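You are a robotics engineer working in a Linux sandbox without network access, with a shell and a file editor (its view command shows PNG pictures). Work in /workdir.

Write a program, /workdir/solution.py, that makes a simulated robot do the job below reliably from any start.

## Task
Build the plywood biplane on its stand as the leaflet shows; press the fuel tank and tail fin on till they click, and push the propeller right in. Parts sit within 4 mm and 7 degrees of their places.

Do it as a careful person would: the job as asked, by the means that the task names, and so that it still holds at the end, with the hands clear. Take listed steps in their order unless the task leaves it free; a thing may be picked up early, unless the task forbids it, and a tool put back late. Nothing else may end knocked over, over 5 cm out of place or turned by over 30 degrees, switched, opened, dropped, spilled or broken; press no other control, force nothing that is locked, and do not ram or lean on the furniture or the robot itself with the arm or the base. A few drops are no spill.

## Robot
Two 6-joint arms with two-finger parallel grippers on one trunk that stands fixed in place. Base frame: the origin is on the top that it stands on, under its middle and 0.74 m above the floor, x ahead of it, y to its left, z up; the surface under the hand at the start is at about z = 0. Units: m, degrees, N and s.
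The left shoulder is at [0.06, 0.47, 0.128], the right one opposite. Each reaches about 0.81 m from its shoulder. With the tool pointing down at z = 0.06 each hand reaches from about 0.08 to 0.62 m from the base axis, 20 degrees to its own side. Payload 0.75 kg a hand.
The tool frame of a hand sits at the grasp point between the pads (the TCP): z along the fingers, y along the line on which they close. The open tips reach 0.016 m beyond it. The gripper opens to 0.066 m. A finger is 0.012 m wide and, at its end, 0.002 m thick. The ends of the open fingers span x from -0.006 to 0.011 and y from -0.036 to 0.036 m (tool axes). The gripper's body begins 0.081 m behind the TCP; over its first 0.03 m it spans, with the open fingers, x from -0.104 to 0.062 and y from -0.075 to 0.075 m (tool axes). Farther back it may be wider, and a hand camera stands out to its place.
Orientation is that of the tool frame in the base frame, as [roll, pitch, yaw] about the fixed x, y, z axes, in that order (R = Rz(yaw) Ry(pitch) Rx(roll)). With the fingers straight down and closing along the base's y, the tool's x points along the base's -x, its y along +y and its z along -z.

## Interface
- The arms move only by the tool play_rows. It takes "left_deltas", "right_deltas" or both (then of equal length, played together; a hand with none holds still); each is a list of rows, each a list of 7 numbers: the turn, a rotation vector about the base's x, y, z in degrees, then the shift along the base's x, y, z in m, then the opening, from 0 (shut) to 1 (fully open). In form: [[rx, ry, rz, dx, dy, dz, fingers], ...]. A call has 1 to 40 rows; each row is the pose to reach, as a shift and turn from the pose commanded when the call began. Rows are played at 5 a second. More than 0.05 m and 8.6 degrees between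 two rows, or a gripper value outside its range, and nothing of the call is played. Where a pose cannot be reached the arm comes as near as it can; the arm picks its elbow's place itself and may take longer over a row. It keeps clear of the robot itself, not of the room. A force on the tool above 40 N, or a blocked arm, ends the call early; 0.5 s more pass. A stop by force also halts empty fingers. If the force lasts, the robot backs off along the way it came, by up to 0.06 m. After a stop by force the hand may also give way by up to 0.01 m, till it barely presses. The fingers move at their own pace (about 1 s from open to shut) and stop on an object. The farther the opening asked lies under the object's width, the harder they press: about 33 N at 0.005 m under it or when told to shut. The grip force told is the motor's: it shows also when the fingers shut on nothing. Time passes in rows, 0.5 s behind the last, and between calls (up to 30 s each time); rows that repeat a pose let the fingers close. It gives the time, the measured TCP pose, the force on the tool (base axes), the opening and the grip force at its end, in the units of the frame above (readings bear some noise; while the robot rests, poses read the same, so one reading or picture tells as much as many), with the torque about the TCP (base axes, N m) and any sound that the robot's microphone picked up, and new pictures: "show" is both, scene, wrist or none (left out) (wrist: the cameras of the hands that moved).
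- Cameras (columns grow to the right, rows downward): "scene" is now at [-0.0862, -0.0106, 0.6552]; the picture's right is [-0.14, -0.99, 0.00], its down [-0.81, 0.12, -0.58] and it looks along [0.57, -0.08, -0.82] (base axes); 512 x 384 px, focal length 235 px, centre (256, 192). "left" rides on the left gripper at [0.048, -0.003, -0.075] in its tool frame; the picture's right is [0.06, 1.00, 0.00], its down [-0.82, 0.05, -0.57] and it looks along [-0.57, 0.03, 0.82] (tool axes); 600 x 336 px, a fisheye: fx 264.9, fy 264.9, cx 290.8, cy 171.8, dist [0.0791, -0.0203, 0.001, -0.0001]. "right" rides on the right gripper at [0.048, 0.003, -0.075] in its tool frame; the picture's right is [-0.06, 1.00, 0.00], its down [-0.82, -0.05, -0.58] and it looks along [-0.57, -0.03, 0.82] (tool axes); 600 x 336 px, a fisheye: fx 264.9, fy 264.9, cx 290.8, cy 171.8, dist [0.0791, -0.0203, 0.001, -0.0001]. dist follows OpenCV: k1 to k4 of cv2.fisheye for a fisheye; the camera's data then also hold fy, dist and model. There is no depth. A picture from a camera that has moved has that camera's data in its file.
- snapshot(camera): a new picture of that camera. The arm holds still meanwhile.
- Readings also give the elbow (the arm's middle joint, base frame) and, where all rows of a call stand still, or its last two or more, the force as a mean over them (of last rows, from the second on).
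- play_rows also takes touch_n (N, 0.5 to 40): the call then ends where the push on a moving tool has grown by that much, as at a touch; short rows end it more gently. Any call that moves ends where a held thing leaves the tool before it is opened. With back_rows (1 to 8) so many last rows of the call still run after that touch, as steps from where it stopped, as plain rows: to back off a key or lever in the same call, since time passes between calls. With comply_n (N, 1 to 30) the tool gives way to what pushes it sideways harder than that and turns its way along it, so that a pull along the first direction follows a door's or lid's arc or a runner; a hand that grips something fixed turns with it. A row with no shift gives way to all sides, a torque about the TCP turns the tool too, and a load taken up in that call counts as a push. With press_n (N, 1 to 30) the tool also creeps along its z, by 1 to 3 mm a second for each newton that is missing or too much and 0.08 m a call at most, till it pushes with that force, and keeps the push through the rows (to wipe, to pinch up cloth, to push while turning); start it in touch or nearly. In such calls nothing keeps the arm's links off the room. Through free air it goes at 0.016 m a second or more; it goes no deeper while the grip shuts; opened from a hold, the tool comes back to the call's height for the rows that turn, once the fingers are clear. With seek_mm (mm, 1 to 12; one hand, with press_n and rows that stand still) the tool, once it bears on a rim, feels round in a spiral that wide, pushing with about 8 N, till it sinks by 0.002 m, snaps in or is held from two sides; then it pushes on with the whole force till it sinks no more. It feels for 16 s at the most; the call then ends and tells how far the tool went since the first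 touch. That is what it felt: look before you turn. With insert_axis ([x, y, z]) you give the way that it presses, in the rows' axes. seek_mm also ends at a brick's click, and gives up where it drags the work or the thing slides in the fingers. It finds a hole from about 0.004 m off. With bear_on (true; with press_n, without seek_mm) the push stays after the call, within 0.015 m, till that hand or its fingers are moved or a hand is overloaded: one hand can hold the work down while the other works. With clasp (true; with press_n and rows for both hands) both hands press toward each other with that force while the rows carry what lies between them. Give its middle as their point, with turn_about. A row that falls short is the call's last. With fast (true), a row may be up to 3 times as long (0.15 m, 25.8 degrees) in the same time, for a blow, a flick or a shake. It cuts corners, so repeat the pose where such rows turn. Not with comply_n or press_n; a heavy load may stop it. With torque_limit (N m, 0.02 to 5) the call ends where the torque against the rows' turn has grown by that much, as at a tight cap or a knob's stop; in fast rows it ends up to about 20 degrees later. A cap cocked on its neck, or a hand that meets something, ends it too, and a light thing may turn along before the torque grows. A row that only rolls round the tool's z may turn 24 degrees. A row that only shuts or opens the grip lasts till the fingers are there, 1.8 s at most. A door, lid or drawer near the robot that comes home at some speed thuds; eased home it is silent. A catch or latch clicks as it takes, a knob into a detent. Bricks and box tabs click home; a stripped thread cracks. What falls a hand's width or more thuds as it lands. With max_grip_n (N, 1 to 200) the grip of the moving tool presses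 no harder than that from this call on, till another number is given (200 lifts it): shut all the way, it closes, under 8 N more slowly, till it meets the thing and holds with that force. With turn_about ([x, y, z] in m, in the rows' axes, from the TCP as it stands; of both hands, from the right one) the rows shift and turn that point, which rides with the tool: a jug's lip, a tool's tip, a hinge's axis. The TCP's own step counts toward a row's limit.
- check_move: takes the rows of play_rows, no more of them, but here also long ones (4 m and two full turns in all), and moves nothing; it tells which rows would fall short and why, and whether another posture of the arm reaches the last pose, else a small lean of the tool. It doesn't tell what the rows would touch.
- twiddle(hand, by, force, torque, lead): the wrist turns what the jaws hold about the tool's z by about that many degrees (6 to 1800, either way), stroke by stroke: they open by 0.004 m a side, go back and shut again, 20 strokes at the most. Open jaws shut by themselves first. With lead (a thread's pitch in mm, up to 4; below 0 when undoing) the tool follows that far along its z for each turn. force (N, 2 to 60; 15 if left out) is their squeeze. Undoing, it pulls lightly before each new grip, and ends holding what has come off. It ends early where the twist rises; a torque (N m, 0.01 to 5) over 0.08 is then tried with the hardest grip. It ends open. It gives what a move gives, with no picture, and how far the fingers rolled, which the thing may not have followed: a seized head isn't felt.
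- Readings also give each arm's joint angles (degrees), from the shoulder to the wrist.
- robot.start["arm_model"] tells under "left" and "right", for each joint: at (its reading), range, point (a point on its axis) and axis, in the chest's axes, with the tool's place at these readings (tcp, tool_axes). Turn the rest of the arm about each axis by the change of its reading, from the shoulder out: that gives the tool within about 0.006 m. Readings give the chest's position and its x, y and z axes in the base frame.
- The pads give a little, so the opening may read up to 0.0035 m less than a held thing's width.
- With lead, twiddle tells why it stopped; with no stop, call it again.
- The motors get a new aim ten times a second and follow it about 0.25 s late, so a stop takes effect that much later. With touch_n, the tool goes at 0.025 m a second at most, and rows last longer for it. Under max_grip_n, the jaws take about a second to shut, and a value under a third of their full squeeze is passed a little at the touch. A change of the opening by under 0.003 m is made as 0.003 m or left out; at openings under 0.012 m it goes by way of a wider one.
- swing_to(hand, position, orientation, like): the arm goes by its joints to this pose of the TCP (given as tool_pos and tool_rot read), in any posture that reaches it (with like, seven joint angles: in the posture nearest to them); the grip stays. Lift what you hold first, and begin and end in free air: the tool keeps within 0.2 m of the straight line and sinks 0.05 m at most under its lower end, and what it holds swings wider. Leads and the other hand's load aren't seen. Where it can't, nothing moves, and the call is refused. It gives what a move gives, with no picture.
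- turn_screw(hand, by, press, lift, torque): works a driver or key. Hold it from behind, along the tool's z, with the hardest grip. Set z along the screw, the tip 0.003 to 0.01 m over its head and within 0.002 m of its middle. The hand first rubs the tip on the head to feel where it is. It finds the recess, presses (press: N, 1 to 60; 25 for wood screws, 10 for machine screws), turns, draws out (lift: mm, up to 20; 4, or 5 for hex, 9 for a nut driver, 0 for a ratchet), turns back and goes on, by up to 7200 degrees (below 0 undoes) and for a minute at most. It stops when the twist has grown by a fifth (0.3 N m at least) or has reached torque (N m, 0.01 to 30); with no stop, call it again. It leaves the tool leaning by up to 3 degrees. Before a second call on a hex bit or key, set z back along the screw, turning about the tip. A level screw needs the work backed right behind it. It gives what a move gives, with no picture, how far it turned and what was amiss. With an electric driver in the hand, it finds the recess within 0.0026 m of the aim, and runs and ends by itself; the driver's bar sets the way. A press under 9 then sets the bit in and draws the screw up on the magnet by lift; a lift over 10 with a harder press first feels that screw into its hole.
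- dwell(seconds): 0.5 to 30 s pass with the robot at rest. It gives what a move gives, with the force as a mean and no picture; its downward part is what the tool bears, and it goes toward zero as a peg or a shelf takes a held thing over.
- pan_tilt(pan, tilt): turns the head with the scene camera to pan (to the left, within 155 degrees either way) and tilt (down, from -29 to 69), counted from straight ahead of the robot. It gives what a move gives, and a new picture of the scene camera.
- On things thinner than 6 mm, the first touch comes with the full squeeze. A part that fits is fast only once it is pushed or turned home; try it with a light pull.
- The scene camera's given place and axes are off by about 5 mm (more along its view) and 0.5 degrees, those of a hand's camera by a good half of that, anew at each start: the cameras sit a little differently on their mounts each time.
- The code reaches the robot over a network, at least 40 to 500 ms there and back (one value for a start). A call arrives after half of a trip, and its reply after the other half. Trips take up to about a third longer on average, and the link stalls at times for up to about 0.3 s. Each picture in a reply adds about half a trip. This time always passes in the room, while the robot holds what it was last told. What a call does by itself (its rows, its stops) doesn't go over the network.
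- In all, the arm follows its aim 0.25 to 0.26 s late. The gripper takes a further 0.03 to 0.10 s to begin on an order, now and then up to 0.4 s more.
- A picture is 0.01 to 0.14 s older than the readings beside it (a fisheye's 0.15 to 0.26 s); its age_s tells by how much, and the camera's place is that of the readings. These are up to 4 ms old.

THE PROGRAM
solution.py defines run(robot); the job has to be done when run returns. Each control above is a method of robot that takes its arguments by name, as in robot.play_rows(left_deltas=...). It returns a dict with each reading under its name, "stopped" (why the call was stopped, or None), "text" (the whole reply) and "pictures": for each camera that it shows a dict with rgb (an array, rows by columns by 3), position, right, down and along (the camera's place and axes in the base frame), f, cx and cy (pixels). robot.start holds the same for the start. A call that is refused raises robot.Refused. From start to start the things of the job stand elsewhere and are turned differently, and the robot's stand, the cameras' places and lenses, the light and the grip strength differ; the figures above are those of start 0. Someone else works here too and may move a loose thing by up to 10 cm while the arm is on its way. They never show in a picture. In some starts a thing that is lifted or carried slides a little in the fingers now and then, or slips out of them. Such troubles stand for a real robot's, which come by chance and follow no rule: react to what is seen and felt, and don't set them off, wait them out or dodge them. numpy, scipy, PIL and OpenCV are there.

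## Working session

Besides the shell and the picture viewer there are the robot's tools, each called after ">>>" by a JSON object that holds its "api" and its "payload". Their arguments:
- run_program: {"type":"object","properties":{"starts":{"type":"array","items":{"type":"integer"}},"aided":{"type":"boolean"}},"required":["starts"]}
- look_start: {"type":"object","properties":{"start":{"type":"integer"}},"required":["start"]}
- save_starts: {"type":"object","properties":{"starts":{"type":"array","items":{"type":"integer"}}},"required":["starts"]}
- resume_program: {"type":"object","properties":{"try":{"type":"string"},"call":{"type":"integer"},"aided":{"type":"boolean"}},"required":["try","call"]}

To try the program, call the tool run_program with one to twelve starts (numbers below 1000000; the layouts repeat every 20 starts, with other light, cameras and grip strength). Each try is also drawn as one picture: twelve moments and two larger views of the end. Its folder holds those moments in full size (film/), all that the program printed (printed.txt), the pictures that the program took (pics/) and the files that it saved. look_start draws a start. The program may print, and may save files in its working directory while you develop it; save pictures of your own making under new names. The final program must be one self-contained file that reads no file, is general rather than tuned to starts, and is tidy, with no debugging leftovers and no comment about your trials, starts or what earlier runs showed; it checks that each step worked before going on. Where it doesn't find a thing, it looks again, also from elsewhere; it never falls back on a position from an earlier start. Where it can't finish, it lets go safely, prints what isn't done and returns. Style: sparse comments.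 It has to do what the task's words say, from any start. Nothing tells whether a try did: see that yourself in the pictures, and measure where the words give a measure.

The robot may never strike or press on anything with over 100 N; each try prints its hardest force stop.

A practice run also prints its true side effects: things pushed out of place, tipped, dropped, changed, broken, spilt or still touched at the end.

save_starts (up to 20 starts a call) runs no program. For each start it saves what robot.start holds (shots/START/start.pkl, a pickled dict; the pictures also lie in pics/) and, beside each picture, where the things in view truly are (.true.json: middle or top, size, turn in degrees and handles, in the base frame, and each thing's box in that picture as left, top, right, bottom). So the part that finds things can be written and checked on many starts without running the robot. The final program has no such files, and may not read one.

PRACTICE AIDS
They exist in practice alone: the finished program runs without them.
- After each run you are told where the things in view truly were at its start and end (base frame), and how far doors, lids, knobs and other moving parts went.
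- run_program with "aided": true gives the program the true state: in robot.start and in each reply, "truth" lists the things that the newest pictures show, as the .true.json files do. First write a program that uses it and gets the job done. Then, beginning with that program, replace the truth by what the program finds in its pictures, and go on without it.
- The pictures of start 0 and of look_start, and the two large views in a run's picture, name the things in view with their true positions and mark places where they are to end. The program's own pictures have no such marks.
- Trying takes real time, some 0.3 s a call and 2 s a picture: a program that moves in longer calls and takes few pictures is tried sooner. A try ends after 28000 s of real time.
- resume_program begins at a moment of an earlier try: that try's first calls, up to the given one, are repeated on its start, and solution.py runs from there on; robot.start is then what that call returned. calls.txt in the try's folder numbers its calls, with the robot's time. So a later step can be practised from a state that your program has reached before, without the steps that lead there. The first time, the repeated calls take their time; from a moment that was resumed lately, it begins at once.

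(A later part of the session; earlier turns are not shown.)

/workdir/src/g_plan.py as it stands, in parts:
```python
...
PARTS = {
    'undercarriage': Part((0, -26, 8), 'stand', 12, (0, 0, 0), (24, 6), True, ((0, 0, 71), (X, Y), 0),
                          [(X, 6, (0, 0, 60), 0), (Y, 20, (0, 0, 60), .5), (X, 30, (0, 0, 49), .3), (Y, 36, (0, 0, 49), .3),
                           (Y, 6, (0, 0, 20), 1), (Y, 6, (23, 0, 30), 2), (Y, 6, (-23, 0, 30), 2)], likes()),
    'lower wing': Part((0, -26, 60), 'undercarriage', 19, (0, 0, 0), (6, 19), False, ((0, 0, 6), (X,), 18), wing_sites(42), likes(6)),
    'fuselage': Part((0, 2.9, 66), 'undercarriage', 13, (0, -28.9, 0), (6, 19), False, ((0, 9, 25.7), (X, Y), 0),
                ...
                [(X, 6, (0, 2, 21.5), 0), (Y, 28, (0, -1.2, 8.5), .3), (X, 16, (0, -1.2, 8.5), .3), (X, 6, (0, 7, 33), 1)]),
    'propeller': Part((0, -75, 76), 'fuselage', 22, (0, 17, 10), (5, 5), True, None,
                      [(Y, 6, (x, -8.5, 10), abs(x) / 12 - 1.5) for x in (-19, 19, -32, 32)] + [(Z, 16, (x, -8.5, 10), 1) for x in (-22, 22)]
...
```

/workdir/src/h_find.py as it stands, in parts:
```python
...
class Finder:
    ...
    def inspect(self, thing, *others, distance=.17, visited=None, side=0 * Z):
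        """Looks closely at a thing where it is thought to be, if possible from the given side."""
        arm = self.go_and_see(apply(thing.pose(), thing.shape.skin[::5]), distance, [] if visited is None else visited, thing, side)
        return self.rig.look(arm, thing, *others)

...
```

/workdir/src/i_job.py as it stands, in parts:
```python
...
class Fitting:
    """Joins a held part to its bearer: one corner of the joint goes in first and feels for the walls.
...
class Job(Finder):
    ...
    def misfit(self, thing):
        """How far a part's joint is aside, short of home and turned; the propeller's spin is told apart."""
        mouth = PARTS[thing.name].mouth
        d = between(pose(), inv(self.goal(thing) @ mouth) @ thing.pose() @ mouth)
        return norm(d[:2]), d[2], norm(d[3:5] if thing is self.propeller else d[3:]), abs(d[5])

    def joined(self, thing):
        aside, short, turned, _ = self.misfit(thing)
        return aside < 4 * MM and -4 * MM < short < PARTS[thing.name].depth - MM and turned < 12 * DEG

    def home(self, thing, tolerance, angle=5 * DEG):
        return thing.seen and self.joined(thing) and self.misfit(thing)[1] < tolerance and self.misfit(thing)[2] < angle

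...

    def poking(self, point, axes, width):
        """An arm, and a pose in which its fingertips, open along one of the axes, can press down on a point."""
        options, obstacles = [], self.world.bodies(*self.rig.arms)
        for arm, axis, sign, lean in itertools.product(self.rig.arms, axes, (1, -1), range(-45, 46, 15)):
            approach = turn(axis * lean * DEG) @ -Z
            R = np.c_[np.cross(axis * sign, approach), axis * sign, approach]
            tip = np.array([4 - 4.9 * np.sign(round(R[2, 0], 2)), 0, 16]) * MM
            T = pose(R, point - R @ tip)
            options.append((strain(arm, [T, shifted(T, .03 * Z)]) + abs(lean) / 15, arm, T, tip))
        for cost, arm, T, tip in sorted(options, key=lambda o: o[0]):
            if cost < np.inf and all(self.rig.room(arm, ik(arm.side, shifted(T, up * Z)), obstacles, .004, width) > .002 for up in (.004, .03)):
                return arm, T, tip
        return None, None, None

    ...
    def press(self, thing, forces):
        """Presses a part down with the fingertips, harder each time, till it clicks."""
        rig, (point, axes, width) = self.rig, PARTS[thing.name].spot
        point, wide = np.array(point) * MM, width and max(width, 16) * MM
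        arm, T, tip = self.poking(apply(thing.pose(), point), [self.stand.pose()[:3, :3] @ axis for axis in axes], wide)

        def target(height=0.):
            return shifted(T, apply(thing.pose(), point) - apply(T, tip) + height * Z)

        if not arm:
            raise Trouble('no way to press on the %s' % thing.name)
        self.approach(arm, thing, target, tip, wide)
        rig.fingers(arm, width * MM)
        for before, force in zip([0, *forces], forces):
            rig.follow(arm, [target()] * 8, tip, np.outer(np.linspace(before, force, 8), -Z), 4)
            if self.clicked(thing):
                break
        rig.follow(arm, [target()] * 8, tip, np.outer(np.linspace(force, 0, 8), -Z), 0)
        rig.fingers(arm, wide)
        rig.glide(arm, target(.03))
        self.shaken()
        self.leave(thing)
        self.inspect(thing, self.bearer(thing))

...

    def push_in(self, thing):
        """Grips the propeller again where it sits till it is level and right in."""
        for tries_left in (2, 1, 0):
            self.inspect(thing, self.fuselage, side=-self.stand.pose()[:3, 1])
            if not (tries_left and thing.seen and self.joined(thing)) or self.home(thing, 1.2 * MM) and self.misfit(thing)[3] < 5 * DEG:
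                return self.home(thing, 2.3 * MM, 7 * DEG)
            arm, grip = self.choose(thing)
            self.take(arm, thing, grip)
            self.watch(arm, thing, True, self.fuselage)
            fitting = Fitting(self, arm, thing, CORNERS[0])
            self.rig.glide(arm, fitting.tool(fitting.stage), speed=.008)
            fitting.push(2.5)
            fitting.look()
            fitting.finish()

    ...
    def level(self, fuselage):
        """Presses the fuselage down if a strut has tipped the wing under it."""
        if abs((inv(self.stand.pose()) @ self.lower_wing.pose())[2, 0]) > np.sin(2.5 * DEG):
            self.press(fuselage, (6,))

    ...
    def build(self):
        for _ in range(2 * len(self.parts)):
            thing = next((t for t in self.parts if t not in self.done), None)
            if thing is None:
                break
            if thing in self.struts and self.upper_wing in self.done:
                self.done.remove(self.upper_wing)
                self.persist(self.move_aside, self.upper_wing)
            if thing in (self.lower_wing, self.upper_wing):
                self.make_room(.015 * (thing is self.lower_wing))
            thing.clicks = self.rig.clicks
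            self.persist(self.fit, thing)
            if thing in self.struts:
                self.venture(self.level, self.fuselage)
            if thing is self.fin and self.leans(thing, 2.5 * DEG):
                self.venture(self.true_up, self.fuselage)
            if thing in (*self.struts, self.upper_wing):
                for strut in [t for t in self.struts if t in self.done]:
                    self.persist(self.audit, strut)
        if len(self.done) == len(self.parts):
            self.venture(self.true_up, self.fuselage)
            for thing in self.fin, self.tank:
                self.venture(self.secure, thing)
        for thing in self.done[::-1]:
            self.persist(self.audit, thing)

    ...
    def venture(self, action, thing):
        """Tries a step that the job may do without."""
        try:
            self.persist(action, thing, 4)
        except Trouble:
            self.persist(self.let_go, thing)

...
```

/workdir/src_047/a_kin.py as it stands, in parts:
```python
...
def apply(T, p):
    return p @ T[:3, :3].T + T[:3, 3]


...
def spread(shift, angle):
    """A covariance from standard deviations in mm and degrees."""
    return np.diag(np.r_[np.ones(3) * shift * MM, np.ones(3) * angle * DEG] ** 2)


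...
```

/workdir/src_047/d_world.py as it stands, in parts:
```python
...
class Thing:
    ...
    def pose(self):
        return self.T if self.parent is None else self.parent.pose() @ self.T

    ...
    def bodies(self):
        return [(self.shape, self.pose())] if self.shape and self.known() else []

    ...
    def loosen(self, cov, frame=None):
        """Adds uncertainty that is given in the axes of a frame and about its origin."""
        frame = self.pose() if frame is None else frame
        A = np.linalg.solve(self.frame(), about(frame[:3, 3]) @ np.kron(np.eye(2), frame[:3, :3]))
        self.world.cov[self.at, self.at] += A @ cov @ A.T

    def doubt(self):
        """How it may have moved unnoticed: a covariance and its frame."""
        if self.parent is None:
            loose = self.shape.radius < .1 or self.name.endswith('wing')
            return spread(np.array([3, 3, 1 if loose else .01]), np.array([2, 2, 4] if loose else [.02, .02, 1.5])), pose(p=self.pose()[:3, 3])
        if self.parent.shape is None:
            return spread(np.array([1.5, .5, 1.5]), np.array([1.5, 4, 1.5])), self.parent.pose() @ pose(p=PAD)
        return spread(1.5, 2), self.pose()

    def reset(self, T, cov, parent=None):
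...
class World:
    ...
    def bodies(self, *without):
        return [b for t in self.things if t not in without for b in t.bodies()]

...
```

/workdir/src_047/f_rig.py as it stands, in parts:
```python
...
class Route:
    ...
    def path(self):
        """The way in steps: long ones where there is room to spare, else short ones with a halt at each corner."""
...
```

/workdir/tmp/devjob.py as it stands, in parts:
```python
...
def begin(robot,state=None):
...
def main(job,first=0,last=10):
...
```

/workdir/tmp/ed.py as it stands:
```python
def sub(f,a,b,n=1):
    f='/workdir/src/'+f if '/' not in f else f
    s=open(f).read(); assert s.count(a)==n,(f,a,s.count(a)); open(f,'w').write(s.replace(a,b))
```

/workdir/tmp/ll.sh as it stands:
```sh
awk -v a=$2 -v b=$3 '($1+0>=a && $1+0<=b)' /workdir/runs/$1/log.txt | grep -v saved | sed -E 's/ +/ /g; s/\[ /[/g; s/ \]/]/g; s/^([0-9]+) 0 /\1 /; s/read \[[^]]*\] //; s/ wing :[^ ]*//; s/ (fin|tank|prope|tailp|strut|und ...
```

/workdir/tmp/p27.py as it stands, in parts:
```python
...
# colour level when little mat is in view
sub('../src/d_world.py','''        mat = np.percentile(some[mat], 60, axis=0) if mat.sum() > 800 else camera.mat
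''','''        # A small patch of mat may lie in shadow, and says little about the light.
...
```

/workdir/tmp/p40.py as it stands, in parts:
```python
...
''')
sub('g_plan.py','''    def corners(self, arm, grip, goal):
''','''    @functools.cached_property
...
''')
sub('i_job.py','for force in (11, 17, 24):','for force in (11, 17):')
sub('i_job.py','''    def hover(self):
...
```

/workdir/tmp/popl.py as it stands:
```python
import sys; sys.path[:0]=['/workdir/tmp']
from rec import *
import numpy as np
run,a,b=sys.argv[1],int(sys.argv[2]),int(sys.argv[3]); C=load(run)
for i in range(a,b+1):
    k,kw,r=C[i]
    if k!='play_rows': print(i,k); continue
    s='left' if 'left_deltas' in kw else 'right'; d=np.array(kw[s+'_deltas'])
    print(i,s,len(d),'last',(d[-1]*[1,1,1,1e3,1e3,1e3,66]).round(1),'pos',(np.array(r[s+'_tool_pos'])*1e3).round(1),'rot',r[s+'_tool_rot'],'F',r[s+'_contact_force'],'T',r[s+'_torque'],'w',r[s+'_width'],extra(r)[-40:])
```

```bash
cd /workdir; ls runs | tail -3; W=170 bash tmp/ll.sh 048_start257 407 470 | head -70; grep -E 'TROUBLE| > |!!|DONE|END' runs/048_start257/log.txt | cut -c1-150
```

```text
047_start275
047_start279
048_start257
407 look stand:0.82/19 lower:0.75/56 fusel:0.72/107 upper:0.91/132 *fin:0.54/102
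407 misfit fin [0.5 2. 1. 0.8]
407 > press fin (12, 19, 26)
407 915 resumed fuselage 1
408 924 look stand:0.93/26 fusel:0.61/57 lower:0.94/13 upper:0.89/14
408 924 leaflet True [598. 48.]
411 look stand:0.78/19 lower:0.71/49 fusel:0.68/105 upper:0.89/137 *fin:0.47/105
411 misfit fin [0.6 2.2 1.1 0.9]
411 > press fin (12, 19, 26)
415 look *stand:0.87/92 fusel:0.93/95 lower:0.87/63 fusel:0.84/80 upper:0.77/91 *fin:0.81/62
418 look stand:0.88/79 fusel:0.91/115 lower:0.95/20 fusel:0.83/87 upper:0.72/50 *fin:0.86/84
423 956 !! play_rows heard: snap
429 look stand:0.76/129 fusel:1.00/68 lower:0.91/103 *fusel:0.81/62 upper:0.70/144 *fin:0.86/69
429 misfit fin [0.5 1.4 2.2 2.]
429 DONE fin [-1.6 -0. 1.1 -0.2 -0.2 -0.2] clicks 2
432 look fusel:0.98/199 *prope:0.92/100
432 plan propeller 3.2 [('right', 6, [-32.0, -8.0, 10.0], [0.5, 0.0, -0.9])]
435 look *stand:0.87/26 fusel:0.84/160 *prope:0.82/77
437 look fusel:0.82/164 *prope:0.83/91
441 996 took propeller w 4.8 [0.3 -0. 0.8 0.2 -0.3 -0.2]
443 look *stand:0.93/27 fusel:0.87/164 *prope:0.87/102
443 plan propeller 3.9 [('right', 6, [-32.0, -9.0, 9.0], [0.6, -0.0, -0.8])]
446 look *stand:0.79/101 fusel:1.00/33 lower:0.94/71 *fusel:0.89/125 upper:0.92/147 *prope:0.96/100
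446 stage [-2.6 2.6 14. 1. 0. 0. 0.] seen [-9.5 10.7 35.4] rot [-1.4 -1.4 -0.5] S [278.8 76.2]
448 look *stand:0.80/105 fusel:1.00/29 lower:0.96/61 *fusel:0.88/146 upper:0.93/144 *prope:0.94/100
448 stage [-2.6 2.6 14. 1. 0. 0. 0.] seen [-3.9 -0.5 14.3] rot [-0. -0.3 -0.3] S [278.9 76.3]
450 look *stand:0.88/61 fusel:1.00/29 lower:1.00/55 *fusel:0.89/147 upper:0.94/150 *prope:0.92/100
450 stage [-2.6 2.6 4. 1. 0. 0. 0.] seen [-3.4 -2.7 4.7] rot [0. -0.3 0.] S [278.9 76.2]
452 look *stand:0.89/57 fusel:1.00/28 lower:0.97/56 *fusel:0.89/143 upper:0.96/180 *prope:0.93/101
452 stage [-2.6 2.6 4. 1. 0. 0. 0.] seen [-3.8 0.5 3.6] rot [0.1 0. 0.] S [278.8 76.2]
454 look *stand:0.95/48 fusel:1.00/29 lower:0.96/57 *fusel:0.90/142 upper:0.95/191 *prope:0.91/98
454 stage [-2.6 2.6 4. 1. 0. 0. 0.] seen [-2.6 3.6 3.4] rot [0.3 -0.4 0.1] S [278.8 76.1]
457 look *stand:0.90/56 fusel:1.00/28 lower:0.95/53 *fusel:0.91/149 upper:0.94/181 *prope:0.90/92
457 stage [0.6 -0.6 -1. 1. 0.2 -0.2 -2.] seen [0.2 -0.3 -2.7] rot [1.8 -0.7 1.] S [278.8 76.1]
459 look *stand:0.90/24 fusel:1.00/30 lower:0.82/31 *fusel:0.94/141 upper:0.95/111 *prope:0.94/85
459 stage [0.1 -0.1 -3.2 0. 0.1 -0.1 -2.] seen [0.6 -0.8 -8.3] rot [-0.3 0.4 -1.3] S [280. 75.7]
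461 look *stand:0.90/30 fusel:1.00/30 lower:0.96/28 *fusel:0.97/122 upper:0.96/122 *prope:0.97/58
461 stage [0. 0. -22. 0. -0. -0. -2.5] seen [0.3 -1.3 -21.8] rot [0.7 0.6 -0.] S [279. 76.3]
465 look *stand:0.85/60 fusel:1.00/45 lower:0.59/30 *fusel:0.91/102 upper:0.96/98 *prope:0.91/57
468 look stand:0.86/97 fusel:1.00/123 lower:0.83/126 *fusel:0.81/72 upper:0.71/168 *prope:0.15/92
468 misfit propeller [0.8 1. 1.3 6.5]
468 TROUBLE the propeller is not home
468 > recover propeller
376 0  TROUBLE the fin has turned in the fingers
376 0  > recover fin
378 841  > look_over
401 0  TROUBLE the fin is not where it should be
401 0  > recover fin
407 0  > press fin (12, 19, 26)
411 0  > press fin (12, 19, 26)
423 956   !! play_rows heard: snap
429 0 DONE fin [-1.6 -0.   1.1 -0.2 -0.2 -0.2] clicks 2
468 0  TROUBLE the propeller is not home
468 0  > recover propeller
495 0  > withdraw propeller 
515 0  TROUBLE the propeller is not home
515 0  > recover propeller
591 0 DONE propeller [-0.2 -0.5 -0.4  0.7 -3.  -0.7] clicks 2
606 1376 END 10 un[ 0.2  0.1 -0. ] lo[ 0.   0.2 -0.3] fu[ 0.6 -0.  -0.1] st[-0.1 -0.4 -0.4] st[ 0.1  0.3 -0.3] up[ 0.1  0.1 -0.2] ta[ 0.2 -0.   0.1] t
```

```bash
cd /workdir; export OMP_NUM_THREADS=1; W=170 bash tmp/ll.sh 048_start257 461 592 | grep -v '^[0-9]* look' | head -70; cat tmp/v.py | head -30; ls runs/048_start257/ov | tr '\n' ' '
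```

```text
461 stage [0. 0. -22. 0. -0. -0. -2.5] seen [0.3 -1.3 -21.8] rot [0.7 0.6 -0.] S [279. 76.3]
468 misfit propeller [0.8 1. 1.3 6.5]
468 TROUBLE the propeller is not home
468 > recover propeller
471 misfit propeller [0.5 0.8 1.5 11.5]
471 plan propeller 2.1 [('left', 6, [-32.0, -8.0, 10.0], [-0.3, 0.0, -1.0])]
480 1089 took propeller w 4.8 [-0.2 -0. -0.5 -0. 0.1 -0.1]
482 plan propeller 1.5 [('left', 6, [-33.0, -8.0, 9.0], [-0.3, 0.0, -1.0])]
484 stage [-2.6 2.6 14. 1. 0. 0. 0.] seen [-2.8 -3.8 14.2] rot [0.4 -0.2 0.1] S [279.4 75.9]
486 stage [-2.6 2.6 4. 1. 0. 0. 0.] seen [-2.9 -1.4 3.4] rot [0.1 0. -0.] S [279.4 76.]
488 stage [-2.6 2.6 4. 1. 0. 0. 0.] seen [-2.3 1.1 4.5] rot [-0.1 0.3 -0.2] S [279.4 76.]
490 stage [-2.6 2.6 4. 1. 0. 0. 0.] seen [-1.7 3.7 3.8] rot [0.1 0.1 0.] S [279.3 76.]
493 stage [0.6 -0.6 -1. 1. 0.2 -0.2 -2.] seen [-0.6 -4.4 0.9] rot [-0.2 -0.4 0.1] S [278.8 75.8]
495 stage [0 0 10 0 0 0 0] seen [-0.1 -1.8 7.1] rot [-0.3 -0. -0.5] S [279. 75.6]
495 > withdraw propeller 
497 stage [2.6 2.6 14. 1. 0. 0. 0.] seen [3.1 4.3 14.3] rot [-0.5 0. -0.1] S [279.4 75.6]
499 stage [2.6 2.6 4. 1. 0. 0. 0.] seen [2.6 -1.9 4.2] rot [0.1 -0.3 0.3] S [279.5 75.7]
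501 stage [2.6 2.6 4. 1. 0. 0. 0.] seen [2. 2.5 3.5] rot [0.3 0.1 -0.] S [279.5 75.8]
504 stage [-0.6 -0.6 -1. 1. -0.2 -0.2 -2.] seen [0.5 0.3 -2.6] rot [1.1 1.6 0.3] S [278.9 75.6]
506 stage [0.3 0.1 -3.1 0. -0.1 -0.1 -2.] seen [0.6 0.6 -7.6] rot [1.2 -2.8 1.3] S [279.2 75.8]
508 stage [0. 0. -22. 0. -0. -0. -2.5] seen [0.5 0.5 -21.7] rot [-1.3 -0.1 -0.8] S [277.9 75.4]
515 misfit propeller [2.3 0.8 1.4 1.7]
515 TROUBLE the propeller is not home
515 > recover propeller
518 misfit propeller [1.2 1.4 2.2 0.2]
518 plan propeller 1.9 [('left', 6, [19.0, -8.0, 10.0], [-0.3, 0.0, -1.0])]
527 1186 took propeller w 4.8 [-0.4 0. 1.3 -0.1 0. 0.2]
529 plan propeller 1.3 [('left', 6, [19.0, -9.0, 12.0], [-0.3, -0.0, -1.0])]
531 stage [2.6 2.6 14. 1. 0. 0. 0.] seen [3.5 3.8 14.4] rot [-0.5 0. 0.1] S [279.1 75.6]
533 stage [2.6 2.6 4. 1. 0. 0. 0.] seen [2.4 -0.6 4.1] rot [-0.6 -0.3 0.] S [279.1 75.6]
535 stage [2.6 2.6 4. 1. 0. 0. 0.] seen [2.2 4. 2.9] rot [-0.4 -0.2 -0.3] S [279.1 75.6]
537 stage [2.6 2.6 4. 1. 0. 0. 0.] seen [4.1 3. 3.1] rot [0.1 -0.2 -0.1] S [279.1 75.6]
540 stage [-0.6 -0.6 -1. 1. -0.2 -0.2 -2.] seen [0.4 -1.7 -3.1] rot [0.5 0.3 0.8] S [279.1 75.8]
542 stage [0.2 -0.8 -3.6 0. -0.1 -0.1 -2.] seen [-0. -2.3 -7.2] rot [0.7 -0.9 -0.3] S [279.2 75.2]
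544 stage [0. 0. -22. 0. -0. -0. -2.5] seen [0. -2. -21.8] rot [0.8 -0.1 -0.4] S [279. 75.3]
551 misfit propeller [0.3 0.6 0.4 11.1]
551 plan propeller 2.8 [('left', 6, [-32.0, -8.0, 10.0], [0.0, 0.0, -1.0])]
560 1258 took propeller w 4.8 [-0.2 -0.1 0.9 0.1 0.1 0.1]
564 stage [0. 0. -22. 0. -0. -0. -2.5] seen [0.1 1.5 -22.] rot [0.1 1.3 0.5] S [279.4 75.8]
571 misfit propeller [0.7 1.1 1. 10.1]
571 plan propeller 3.2 [('left', 6, [32.0, -8.0, 10.0], [0.0, 0.0, -1.0])]
580 1302 took propeller w 4.8 [-0.3 -0. -0.1 -0. -0. -0.2]
584 stage [0. 0. -22. 0. -0. -0. -2.5] seen [-0. 1.1 -21.5] rot [0.7 1.5 -0.3] S [278.7 75.7]
591 misfit propeller [0.4 0.6 1. 5.7]
591 DONE propeller [-0.2 -0.5 -0.4 0.7 -3. -0.7] clicks 2
# tile overlays: v.py RUN n n n ... [cCOLS] [sSCALE]
import os,sys,cv2,numpy as np,glob; sys.path.insert(0,'/workdir/tmp')
from dev import tile
run=sorted(glob.glob('/workdir/runs/'+sys.argv[1]+'*'))[0] if not sys.argv[1].startswith('/') else sys.argv[1]; A=sys.argv[2:]
A=[a if not a.isdigit() else str(min((int(f[:-4]) for f in os.listdir(run+'/ov')),key=lambda n:abs(n-int(a)+.1))) for a in A]
o={a[0]:a[1:] for a in A if not a[0].isdigit()}; sc=float(o.get('s',.7)); ims=[cv2.imread(f'{run}/ov/{a}.jpg') for a in A if a[0].isdigit()]
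if 'z' in o: x,y,w,h=map(int,o['z'].split(',')); ims=[i[y:y+h,x:x+w] for i in ims]
tile([cv2.resize(i,None,fx=sc,fy=sc,interpolation=cv2.INTER_AREA if sc<1 else cv2.INTER_CUBIC) for i in ims],int(o.get('c',2)),'/workdir/tmp/o.png')
353.jpg 356.jpg 358.jpg 364.jpg 367.jpg 369.jpg 371.jpg 373.jpg 376.jpg 380.jpg 381.jpg 383.jpg 385.jpg 387.jpg 390.jpg 392.jpg 394.jpg 401.jpg 407.jpg 408.jpg 411.jpg 415.jpg 418.jpg 429.jpg 432.jpg 435.jpg 437.jpg 443.jpg 446.jpg 448.jpg 450.jpg 452.jpg 454.jpg 457.jpg 459.jpg 461.jpg 465.jpg 468.jpg 471.jpg 474.jpg 476.jpg 482.jpg 484.jpg 486.jpg 488.jpg 490.jpg 493.jpg 495.jpg 497.jpg 499.jpg 501.jpg 504.jpg 506.jpg 508.jpg 512.jpg 515.jpg 518.jpg 521.jpg 523.jpg 529.jpg 531.jpg 533.jpg 535.jpg 537.jpg 540.jpg 542.jpg 544.jpg 548.jpg 551.jpg 554.jpg 556.jpg 561.jpg 564.jpg 568.jpg 571.jpg 574.jpg 576.jpg 581.jpg 584.jpg 588.jpg 591.jpg 595.jpg 598.jpg 600.jpg 602.jpg 604.jpg 
```

```bash
cd /workdir; export OMP_NUM_THREADS=1; python3 tmp/v.py 048_start257 468 471 515 551 571 591 c2 s0.8; grep -E '^(468|471|515|518|551|571|591|595|598|600|602|604) ' runs/048_start257/log.txt | cut -c1-170
```

```text
468 0   look stand:0.86/97 fusel:1.00/123 under:0.77/22 lower:0.83/126 *fusel:0.81/72 strut:0.84/34 strut:0.55/61 upper:0.71/168 tank:0.73/47 fin:0.84/35 *prope:0.15/92
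468 0    misfit propeller [0.8 1.  1.3 6.5]
468 0  TROUBLE the propeller is not home
468 0  > recover propeller
471 0   look stand:0.76/117 fusel:1.00/106 under:0.71/23 lower:0.85/150 fusel:0.82/78 strut:0.66/44 strut:0.56/51 upper:0.76/198 tank:0.85/63 tailp:0.61/14 fin:0.53/48 *p
471 0    misfit propeller [ 0.5  0.8  1.5 11.5]
471 0  plan propeller 2.1  [('left', 6, [-32.0, -8.0, 10.0], [-0.3, 0.0, -1.0])]
515 0   look stand:0.84/89 fusel:1.00/122 under:0.96/15 lower:0.89/135 *fusel:0.85/66 strut:0.80/45 strut:0.52/58 upper:0.76/173 tank:0.75/49 fin:0.65/29 *prope:0.23/93
515 0    misfit propeller [2.3 0.8 1.4 1.7]
515 0  TROUBLE the propeller is not home
515 0  > recover propeller
518 0   look stand:0.80/116 fusel:1.00/106 under:0.82/24 lower:0.86/144 fusel:0.86/72 strut:0.71/39 strut:0.53/53 upper:0.70/203 tank:0.82/58 tailp:0.70/17 fin:0.50/38 *p
518 0    misfit propeller [1.2 1.4 2.2 0.2]
518 0  plan propeller 1.9  [('left', 6, [19.0, -8.0, 10.0], [-0.3, 0.0, -1.0])]
551 0   look stand:0.89/104 fusel:1.00/121 under:0.94/27 lower:0.86/122 *fusel:0.88/70 strut:0.86/49 strut:0.58/67 upper:0.71/147 tank:0.74/45 fin:0.69/25 *prope:0.56/95
551 0    misfit propeller [ 0.3  0.6  0.4 11.1]
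551 0  plan propeller 2.8  [('left', 6, [-32.0, -8.0, 10.0], [0.0, 0.0, -1.0])]
571 0   look stand:0.87/91 fusel:1.00/126 under:0.88/16 lower:0.87/123 *fusel:0.84/64 strut:0.80/45 strut:0.54/64 upper:0.78/177 tank:0.74/49 fin:0.77/26 *prope:0.53/94
571 0    misfit propeller [ 0.7  1.1  1.  10.1]
571 0  plan propeller 3.2  [('left', 6, [32.0, -8.0, 10.0], [0.0, 0.0, -1.0])]
591 0   look stand:0.82/89 fusel:1.00/125 under:0.83/15 lower:0.87/140 *fusel:0.82/66 strut:0.79/46 strut:0.55/63 upper:0.74/179 tank:0.79/49 fin:0.74/30 *prope:0.53/95
591 0    misfit propeller [0.4 0.6 1.  5.7]
591 0 DONE propeller [-0.2 -0.5 -0.4  0.7 -3.  -0.7] clicks 2
591 0 saved 10 call 184
595 0   look *stand:0.85/158 wing :0.94/15 fusel:1.00/47 under:0.69/33 lower:0.88/91 *fusel:0.78/91 strut:0.87/39 strut:0.88/35 *upper:0.85/85 tank:0.76/44 tailp:0.84/33 
595 0   offsets st[0.  0.4 0.1] up[ 0.4  0.1 -0.2] ta[ 0.4 -0.2  0.1] ta[ 1.4 -0.   0.2] fi[ 1.7 -0.4  0.5] pr[-0.4 -0.1 -0.4]
598 0   look *stand:0.78/169 under:0.83/45 lower:0.85/93 *fusel:0.86/102 strut:0.88/38 strut:0.73/40 *upper:0.73/90 tank:0.44/45 tailp:0.91/26 fin:0.81/34
598 0   offsets st[ 0.2  0.2 -0.3] up[ 0.4  0.1 -0.2] ta[ 0.4 -0.2  0. ] ta[1.2 0.1 0.2] fi[ 1.2 -0.1  0.6] pr[-0.3 -0.2 -0.4]
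600 0   look stand:0.76/85 fusel:0.99/114 under:0.90/12 lower:0.83/146 *fusel:0.85/68 strut:0.76/43 strut:0.52/52 upper:0.73/242 tank:0.83/54 *prope:0.67/85
600 0    misfit propeller [0.6 1.  1.  6.8]
600 0  audit propeller [-0.3 -0.9 -0.   1.1 -6.7 -1. ]
602 0   look stand:0.97/58 fusel:0.99/86 *fusel:0.92/117 strut:0.98/22 upper:0.98/108 tank:0.70/95 tailp:0.86/86 *fin:0.74/96 prope:1.00/16
602 0    misfit fin [0.  0.3 0.2 0. ]
602 0  audit fin [ 1.3 -0.1  0.5  0.3  0.3 -0.5]
602 0  audit tailplane [ 1.1  0.1  0.1  0.7  0.3 -1.1]
602 0  audit tank [ 0.2  0.   0.1  0.3  0.2 -0.4]
602 0  audit upper wing [ 0.2  0.2 -0.2  0.1  0.1 -0.4]
602 0  audit strut [ 0.1  0.3 -0.3  0.1 -0.1 -0.4]
604 0   look stand:0.91/60 wing :1.00/74 fusel:0.99/64 under:0.89/30 *lower:0.82/152 fusel:0.80/79 *strut:0.68/51 strut:0.40/67 upper:0.65/191 tailp:0.79/26 fin:0.74/54 p
604 0    misfit strut [ 0.1 -0.1  0.4  0.1]
604 0  audit strut [-0.1 -0.4 -0.4  0.4 -0.1 -0.4]
604 0  audit fuselage [ 0.6 -0.  -0.1  0.2  0.2 -0.6]
604 0  audit lower wing [ 0.   0.2 -0.3 -0.   0.  -0.3]
604 0  audit undercarriage [ 0.2  0.1 -0.  -0.2  0.1  0. ]
```

View /workdir/tmp/o.png

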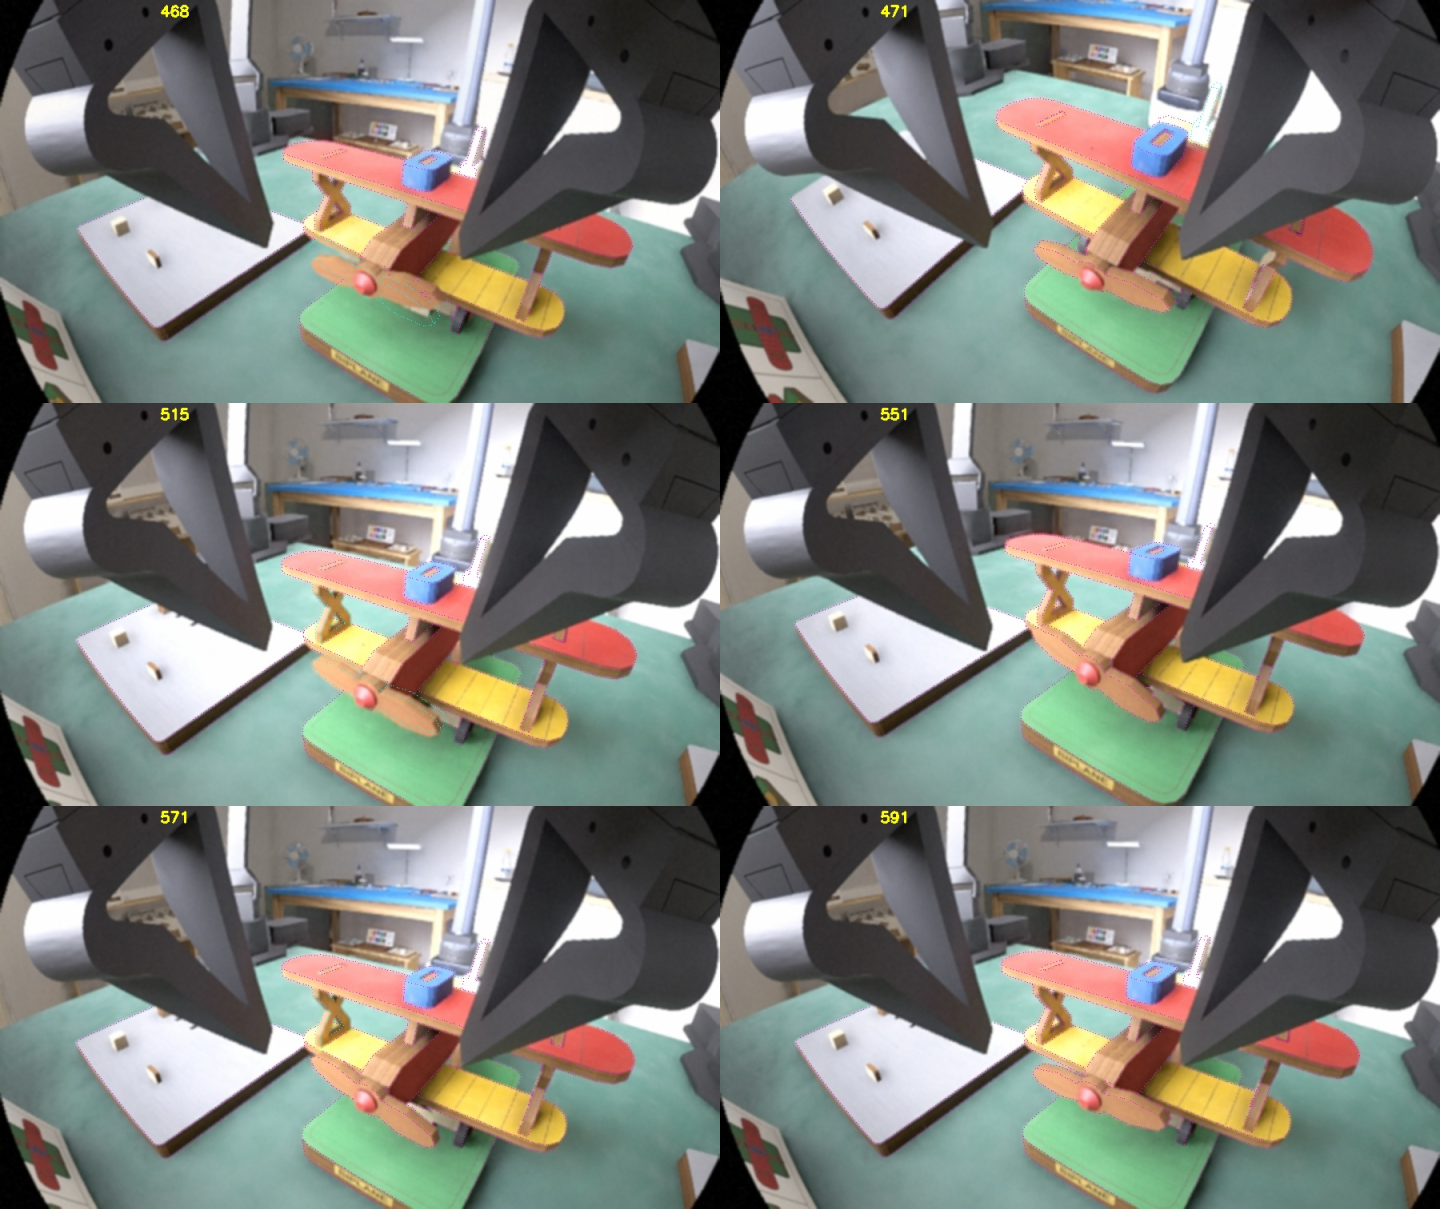

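```bash
cd /workdir; for r in runs/04[0267]_* runs/03[678]_*; do echo -n "$(basename $r | sed 's/start//') "; grep 'misfit propeller' $r/log.txt | sed 's/.*\[//; s/\]//' | awk '{printf "%s ", $4}'; echo -n "| "; grep -E 'look.*\*prope' $r/log.txt | tail -1 | sed 's/.*\*prope://' | tr '\n' ' '; grep 'audit propeller' $r/log.txt | tail -1 | sed 's/.*\[//; s/\]//' | awk '{print $5}'; done | column -c 200; python3 tmp/popl.py 048_start257 50 62 | cut -c1-220
```

```text
50 snapshot
51 right 14 last [  0.4 -11.7 -10.1 -13.1  -3.6   9.9   0. ] pos [378.6  32.9  88.2] rot [175.4, -31.5, 93.8] F [5.9, 6.1, -1.0] T [0.04, 0.05, 0.05] w 0.0048 
52 snapshot
53 right 25 last [ -0.1   0.5   1.7 -16.6   1.3  -3.2   0. ] pos [363.7  33.   88.9] rot [175.4, -31.8, 95.2] F [2.2, 2.4, 0.0] T [0.07, -0.02, -0.11] w 0.0048 
54 snapshot
55 right 12 last [ 0.4 -0.1  0.1 -1.   0.3  0.6  0. ] pos [362.1  33.1  89.5] rot [175.2, -31.9, 95.5] F [-0.2, -0.2, -2.0] T [0.03, -0.04, -0.05] w 0.0048 
56 right 3 last [ 0.   0.   0.   0.   0.   0.  17.8] pos [360.6  33.6  89.4] rot [175.3, -31.8, 95.7] F [-1.4, -2.9, -2.0] T [0.1, 0.02, -0.04] w 0.0178 
57 right 11 last [ -0.2   0.   -0.6   2.7 -24.7  33.1  17.8] pos [360.4  11.9 120.7] rot [175.5, -31.7, 95.3] F [1.1, 2.2, -0.9] T [0.06, -0.04, -0.02] w 0.0178 
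58 snapshot
59 right 20 last [ -31.9  -24.3   84.6  -17.  -339.1  107.1   17.8] pos [ 345.4 -323.6  239.9] rot [-178.0, 1.4, -178.2] F [6.3, 3.6, 3.7] T [-0.04, 0.05, -0.12] w 0.0178 
60 left 39 last [ -33.7  -15.9 -145.7   60.1 -231.1  -85.8   66. ] pos [406.   87.7 150.9] rot [177.6, 29.7, 28.6] F [-10.5, 8.3, -1.6] T [0.01, -0.12, 0.14] w 0.0654 
61 snapshot
62 dwellbash: column: command not found
```

```bash
cd /workdir; for r in runs/04[0267]_* runs/03[678]_*; do echo -n "$(basename $r | sed 's/_start/:/') "; grep 'misfit propeller' $r/log.txt | sed 's/.*\[//; s/\]//' | awk '{printf "%s ", $4}'; echo -n "| "; grep -E 'look.*\*prope' $r/log.txt | tail -1 | sed 's/.*\*prope://' | tr '\n' ' '; grep 'audit propeller' $r/log.txt | tail -1 | sed 's/.*\[//; s/\]//' | awk '{printf "%s", $5}'; echo; done | paste - - - | expand -t 52
```

```text
040:200 | 0.65/81                                   040:202 11.4 0.9 0.7 | 0.91/78 0.8                  040:203 11.3 0.6 0.6 | 0.97/56 0.7
040:204 0.3 | 0.83/107 -0.7                         040:205 11.6 10.7 3. | 0.76/108 2.1                 040:206 1.9 | 0.85/105 -1.7
040:210 11.7 1.4 1.9 | 0.96/98 1.7                  040:212 0.4 0.3 11.1 | 0.55/106 9.2                 040:216 3.2 | 0.80/109 2.3
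040:217 11.9 5.4 11.6 11.6 | 0.93/51 -11.7          040:218 2.5 | 0.79/101 1.7                          040:219 0.3 0.3 | 0.89/81 0.2
042:220 0.2 | 0.82/102 0.2                          042:221 0.6 | 0.85/106 0.4                          042:227 1.2 1.4 | 0.98/97 1.5
042:228 8.7 8.3 0.5 0.1 | 0.93/91 -0.1              042:229 2.2 | 0.78/108 -1.8                         042:231 17.2 0.9 | 0.77/104 -1.
042:233 1.8 | 0.86/98 -1.4                          042:234 1.1 | 0.79/99 -1.2                          042:235 1.2 0.3 | 0.93/95 -0.5
042:237 2.8 2.1 | 0.98/57 -2.3                      042:239 18.2 19.8 13.9 8.3 | 0.75/64 8.2            042:240 18.4 7.2 2.4 | 0.86/101 -1.4
046:241 0.6 0. | 0.97/90 0.                         046:242 11.4 5.8 3.8 3. | 0.94/85 3.1               046:244 9.7 1.7 | 0.95/99 1.2
046:245 0.2 0.1 | 0.96/78 -0.3                      046:246 1.7 | 0.84/106 -1.2                         046:248 0.4 0.5 | 0.88/83 0.2
046:249 0.9 | 0.81/108 0.8                          046:250 10.7 11.5 0.3 0.1 | 0.87/57 -0.1            046:253 0.1 | 0.88/95 0.1
046:255 1.6 1.8 | 0.91/95 1.7                       046:256 8.8 2.5 1.8 | 0.95/56 2.1                   046:259 0.4 0.8 | 0.92/85 -0.9
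047:243 1.1 | 0.83/90 0.6                           047:247 11.7 2.9 2.7 | 0.98/100 -2.8                047:251 11.9 7.2 11.4 | 0.78/94 6.4
047:252 11.3 2.2 | 0.80/89 2.9                      047:254 11. 5.6 2.5 | 0.78/105 -2.3                 047:257 | 0.72/69 
047:258 5.9 6.3 7.6 6.4 | 0.92/96 -7.2              047:260 2.6 | 0.81/98 2.5                           047:266 6.9 36.3 21.6 | 0.90/96 -10.7
047:268 1.6 1. | 0.96/97 -1.2                       047:275 0.4 | 0.90/98 -0.1                          047:279 0.6 12.1 15.2 8.3 | 0.76/47 8.5
036:120 1.1 | 0.77/102 -0.2                         036:134 0.1 | 0.81/104 -0.1                         036:141 11.2 0.7 | 0.88/105 -1.5
036:143 1. 0.9 | 0.97/55 -1.                        036:149 | 0.97/78                                   036:151 4.4 11.3 2.1 | 0.61/105 -1.8
036:153 3.7 | 0.87/95 -3.3                          036:155 11.3 1.4 11.8 | 0.90/87 8.7                 036:156 11.6 10.9 5.2 4.9 | 0.96/83 -5.
036:157 0.1 0.1 | 0.85/86 -0.                       036:158 1.9 1.7 | 0.98/98 1.7                       036:159 11.3 5.1 0.9 0.8 | 0.77/84 0.8
037:160 3.5 | 0.87/100 3.1                          037:161 5.2 1.8 2.1 | 0.91/90 2.1                   037:163 2.7 1.5 | 0.96/83 1.7
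037:166 11.1 2.3 | 0.76/105 1.9                     037:169 0.2 0.6 | 0.95/99 -0.5                      037:172 0.7 | 0.79/108 -0.3
037:174 0.6 | 0.65/106 -1.                          037:175 11.6 2.3 1.8 | 0.90/82 -2.                  037:177 12.3 0.9 0.6 | 0.63/81 1.1
037:179 2.7 | 0.85/93 -1.7                          037:180 0.4 | 0.81/97 0.5                           037:189 0.8 0.9 | 0.97/97 -1.
038:181 3.8 3.6 | 0.98/97 3.9                       038:182 | 0.98/92                                   038:184 11.4 2.8 | 0.97/96 -5.9
038:185 1.5 1.6 | 0.95/88 -2.                       038:186 0.2 0.1 | 0.95/98 0.1                       038:187 3.1 3.2 | 0.96/101 3.2
038:188 0.2 0.1 | 0.91/86 -0.1                      038:190 3.8 3.2 | 0.97/84 3.3                       038:191 1.7 | 0.77/99 1.3
038:193 0.8 | 0.80/99 -0.5                          038:196 11.1 1.8 | 0.78/106 -1.3                    038:198 11. 3.2 | 0.91/104 -3.3
```

```bash
cd /workdir/tmp && python3 - <<'E'
from ed import sub
sub('g_plan.py',"(0, 17, 10), (5, 5), True, None,","(0, 17, 10), (5, 5), True, ((0, -8.5, 17), (X,), 54),",1)
sub('d_world.py',"        return spread(1.5, 2), self.pose()\n","        return spread(1.5, 2 + 3 * Y * (self.name == 'propeller')), self.pose()\n",1)
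sub('i_job.py','''    def poking(self, point, axes, width):
        """An arm, and a pose in which its fingertips, open along one of the axes, can press down on a point."""
        options, obstacles = [], self.world.bodies(*self.rig.arms)
''','''    def poking(self, point, axes, width, obstacles):
        """An arm, and a pose in which its fingertips, open along one of the axes, can press down on a point."""
        options = []
''',1)
sub('i_job.py','''        arm, T, tip = self.poking(apply(thing.pose(), point), [self.stand.pose()[:3, :3] @ axis for axis in axes], wide)
''','''        obstacles = self.world.bodies(*rig.arms, *{thing} & {self.propeller})
        arm, T, tip = self.poking(apply(thing.pose(), point), [self.stand.pose()[:3, :3] @ axis for axis in axes], wide, obstacles)
''',1)
sub('i_job.py','''        """Grips the propeller again where it sits till it is level and right in."""
        for tries_left in (2, 1, 0):
            self.inspect(thing, self.fuselage, side=-self.stand.pose()[:3, 1])
            if not (tries_left and thing.seen and self.joined(thing)) or self.home(thing, 1.2 * MM) and self.misfit(thing)[3] < 5 * DEG:
''','''        """Grips the propeller again where it sits till it is right in."""
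        for tries_left in (2, 1, 0):
            self.face(thing)
            if not (tries_left and thing.seen and self.joined(thing)) or self.home(thing, 1.2 * MM):
''',1)
sub('i_job.py','''    def push_in(self, thing):
''','''    def face(self, propeller):
        """Looks at the nose from the front; any touch may have spun the blades."""
        visited = []
        propeller.loosen(spread(0, 8 * Z), propeller.pose() @ PARTS['propeller'].mouth)
        while not visited or len(visited) < 3 and not propeller.seen:
            self.inspect(propeller, self.fuselage, visited=visited, side=-self.stand.pose()[:3, 1])

    def level_blades(self, propeller):
        """Lowers a fingertip on each blade till they stay level."""
        for _ in range(4):
            self.face(propeller)
            if not propeller.seen or self.misfit(propeller)[3] < 4 * DEG:
                break
            self.press(propeller, (.3,))

    def push_in(self, thing):
''',1)
sub('i_job.py','''                self.venture(self.secure, thing)
''','''                self.venture(self.secure, thing)
            self.venture(self.level_blades, self.propeller)
''',1)
E
grep -n "obstacles = self.world.bodies(\*rig.arms, " ../src/i_job.py; grep -n saved /workdir/runs/047_start2{58,66,79,51}/log.txt /workdir/runs/040_start21{2,7}/log.txt | grep 'saved 10'
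```

```text
412:        obstacles = self.world.bodies(*rig.arms, *{thing} & {self.propeller})
/workdir/runs/047_start258/log.txt:336:472 0 saved 10 call 472
/workdir/runs/047_start266/log.txt:358:505 0 saved 10 call 505
/workdir/runs/047_start279/log.txt:310:451 0 saved 10 call 451
/workdir/runs/047_start251/log.txt:293:424 0 saved 10 call 424
/workdir/runs/040_start212/log.txt:428:568 0 saved 10 call 568
/workdir/runs/040_start217/log.txt:305:438 0 saved 10 call 438
```

```bash
cd /workdir/tmp && export OMP_NUM_THREADS=1 && python3 - <<'E'
from ed import sub
sub('i_job.py','''    def poking(self, point, axes, width, obstacles):
        """An arm, and a pose in which its fingertips, open along one of the axes, can press down on a point."""
        options = []
''','''    def poking(self, point, axes, width):
        """An arm, and a pose in which its fingertips, open along one of the axes, can press down on a point."""
        options, obstacles = [], self.world.bodies(self.propeller, *self.rig.arms)
''',1)
sub('i_job.py','''        obstacles = self.world.bodies(*rig.arms, *{thing} & {self.propeller})
        arm, T, tip = self.poking(apply(thing.pose(), point), [self.stand.pose()[:3, :3] @ axis for axis in axes], wide, obstacles)
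''','''        arm, T, tip = self.poking(apply(thing.pose(), point), [self.stand.pose()[:3, :3] @ axis for axis in axes], wide)
''',1)
E
cd /workdir; cat > solution.py <<'E'
import sys; sys.path[:0]=['/workdir/tmp']
from devjob import *
_p=Fitting.push
Fitting.push=lambda s,force,*a,**k:_p(s,min(force,2.5 if s.thing.name in SNAPPING else 99),*a,**k)
def run(robot):
    main(begin(robot))
E
cp solution.py tmp/stub_tips.py; cp tmp/dev_solution.py solution.py; time python3 tmp/fake.py 7 2>&1 | tail -5; cp tmp/stub_tips.py solution.py; cat tmp/fake.py | head -20
```

```text
done 10
# contact-free stand-in for logic tests: python3 tmp/fake.py START [START..]
import sys,os; sys.path[:0]=['/workdir/src','/workdir/tmp','/workdir']
from dev import *
from h_find import *
def lying(t,n):
    if t['tilt']<5: return tpose(t)
    sh=SHAPES[n]; best=None; box=np.array(list(itertools.product(*zip(sh.lo,sh.hi))))
    for ax in (Y,-Y,X,-X)[:2 if n=='fin' else 4]:
        R=rz(t['yaw']*DEG)@turn(ax*t['tilt']*DEG); e=abs(np.ptp(box@R[2])-np.ptp(t['foot_top_z']))
        if best is None or e<best[0]: best=e,R
    T=pose(best[1],t['centre']-best[1]@sh.mid); T[2,3]-=apply(T,sh.corners)[:,2].min(); return T
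class Fake:
    class Refused(Exception): pass
    def __init__(s,st):
        s.start=S=start(st); s.t=0; s.things=[[NAMES.get(t['name'],t['name']),lying(t,NAMES.get(t['name'],t['name']))] for t in truth(st)]
        s.T={h:pose(Rotation.from_euler('xyz',S[h+'_tool_rot'],degrees=True).as_matrix(),S[h+'_tool_pos']) for h in('left','right')}
        s.cmd=dict(s.T); s.w={h:.066 for h in s.T}; s.held={h:None for h in s.T}; s.mount={h:inv(s.T[h])@Camera.stated(S['pictures'][h]) for h in s.T}
        s.head=Camera.stated(S['pictures']['scene']); s.rays={}; s.hook=None
        s.start=dict(S,pictures={c:s.picture(c) for c in('left','right','scene')})
    bias={'left':0,'right':0}
real	0m58.458s
user	0m56.032s
sys	0m2.321s
```

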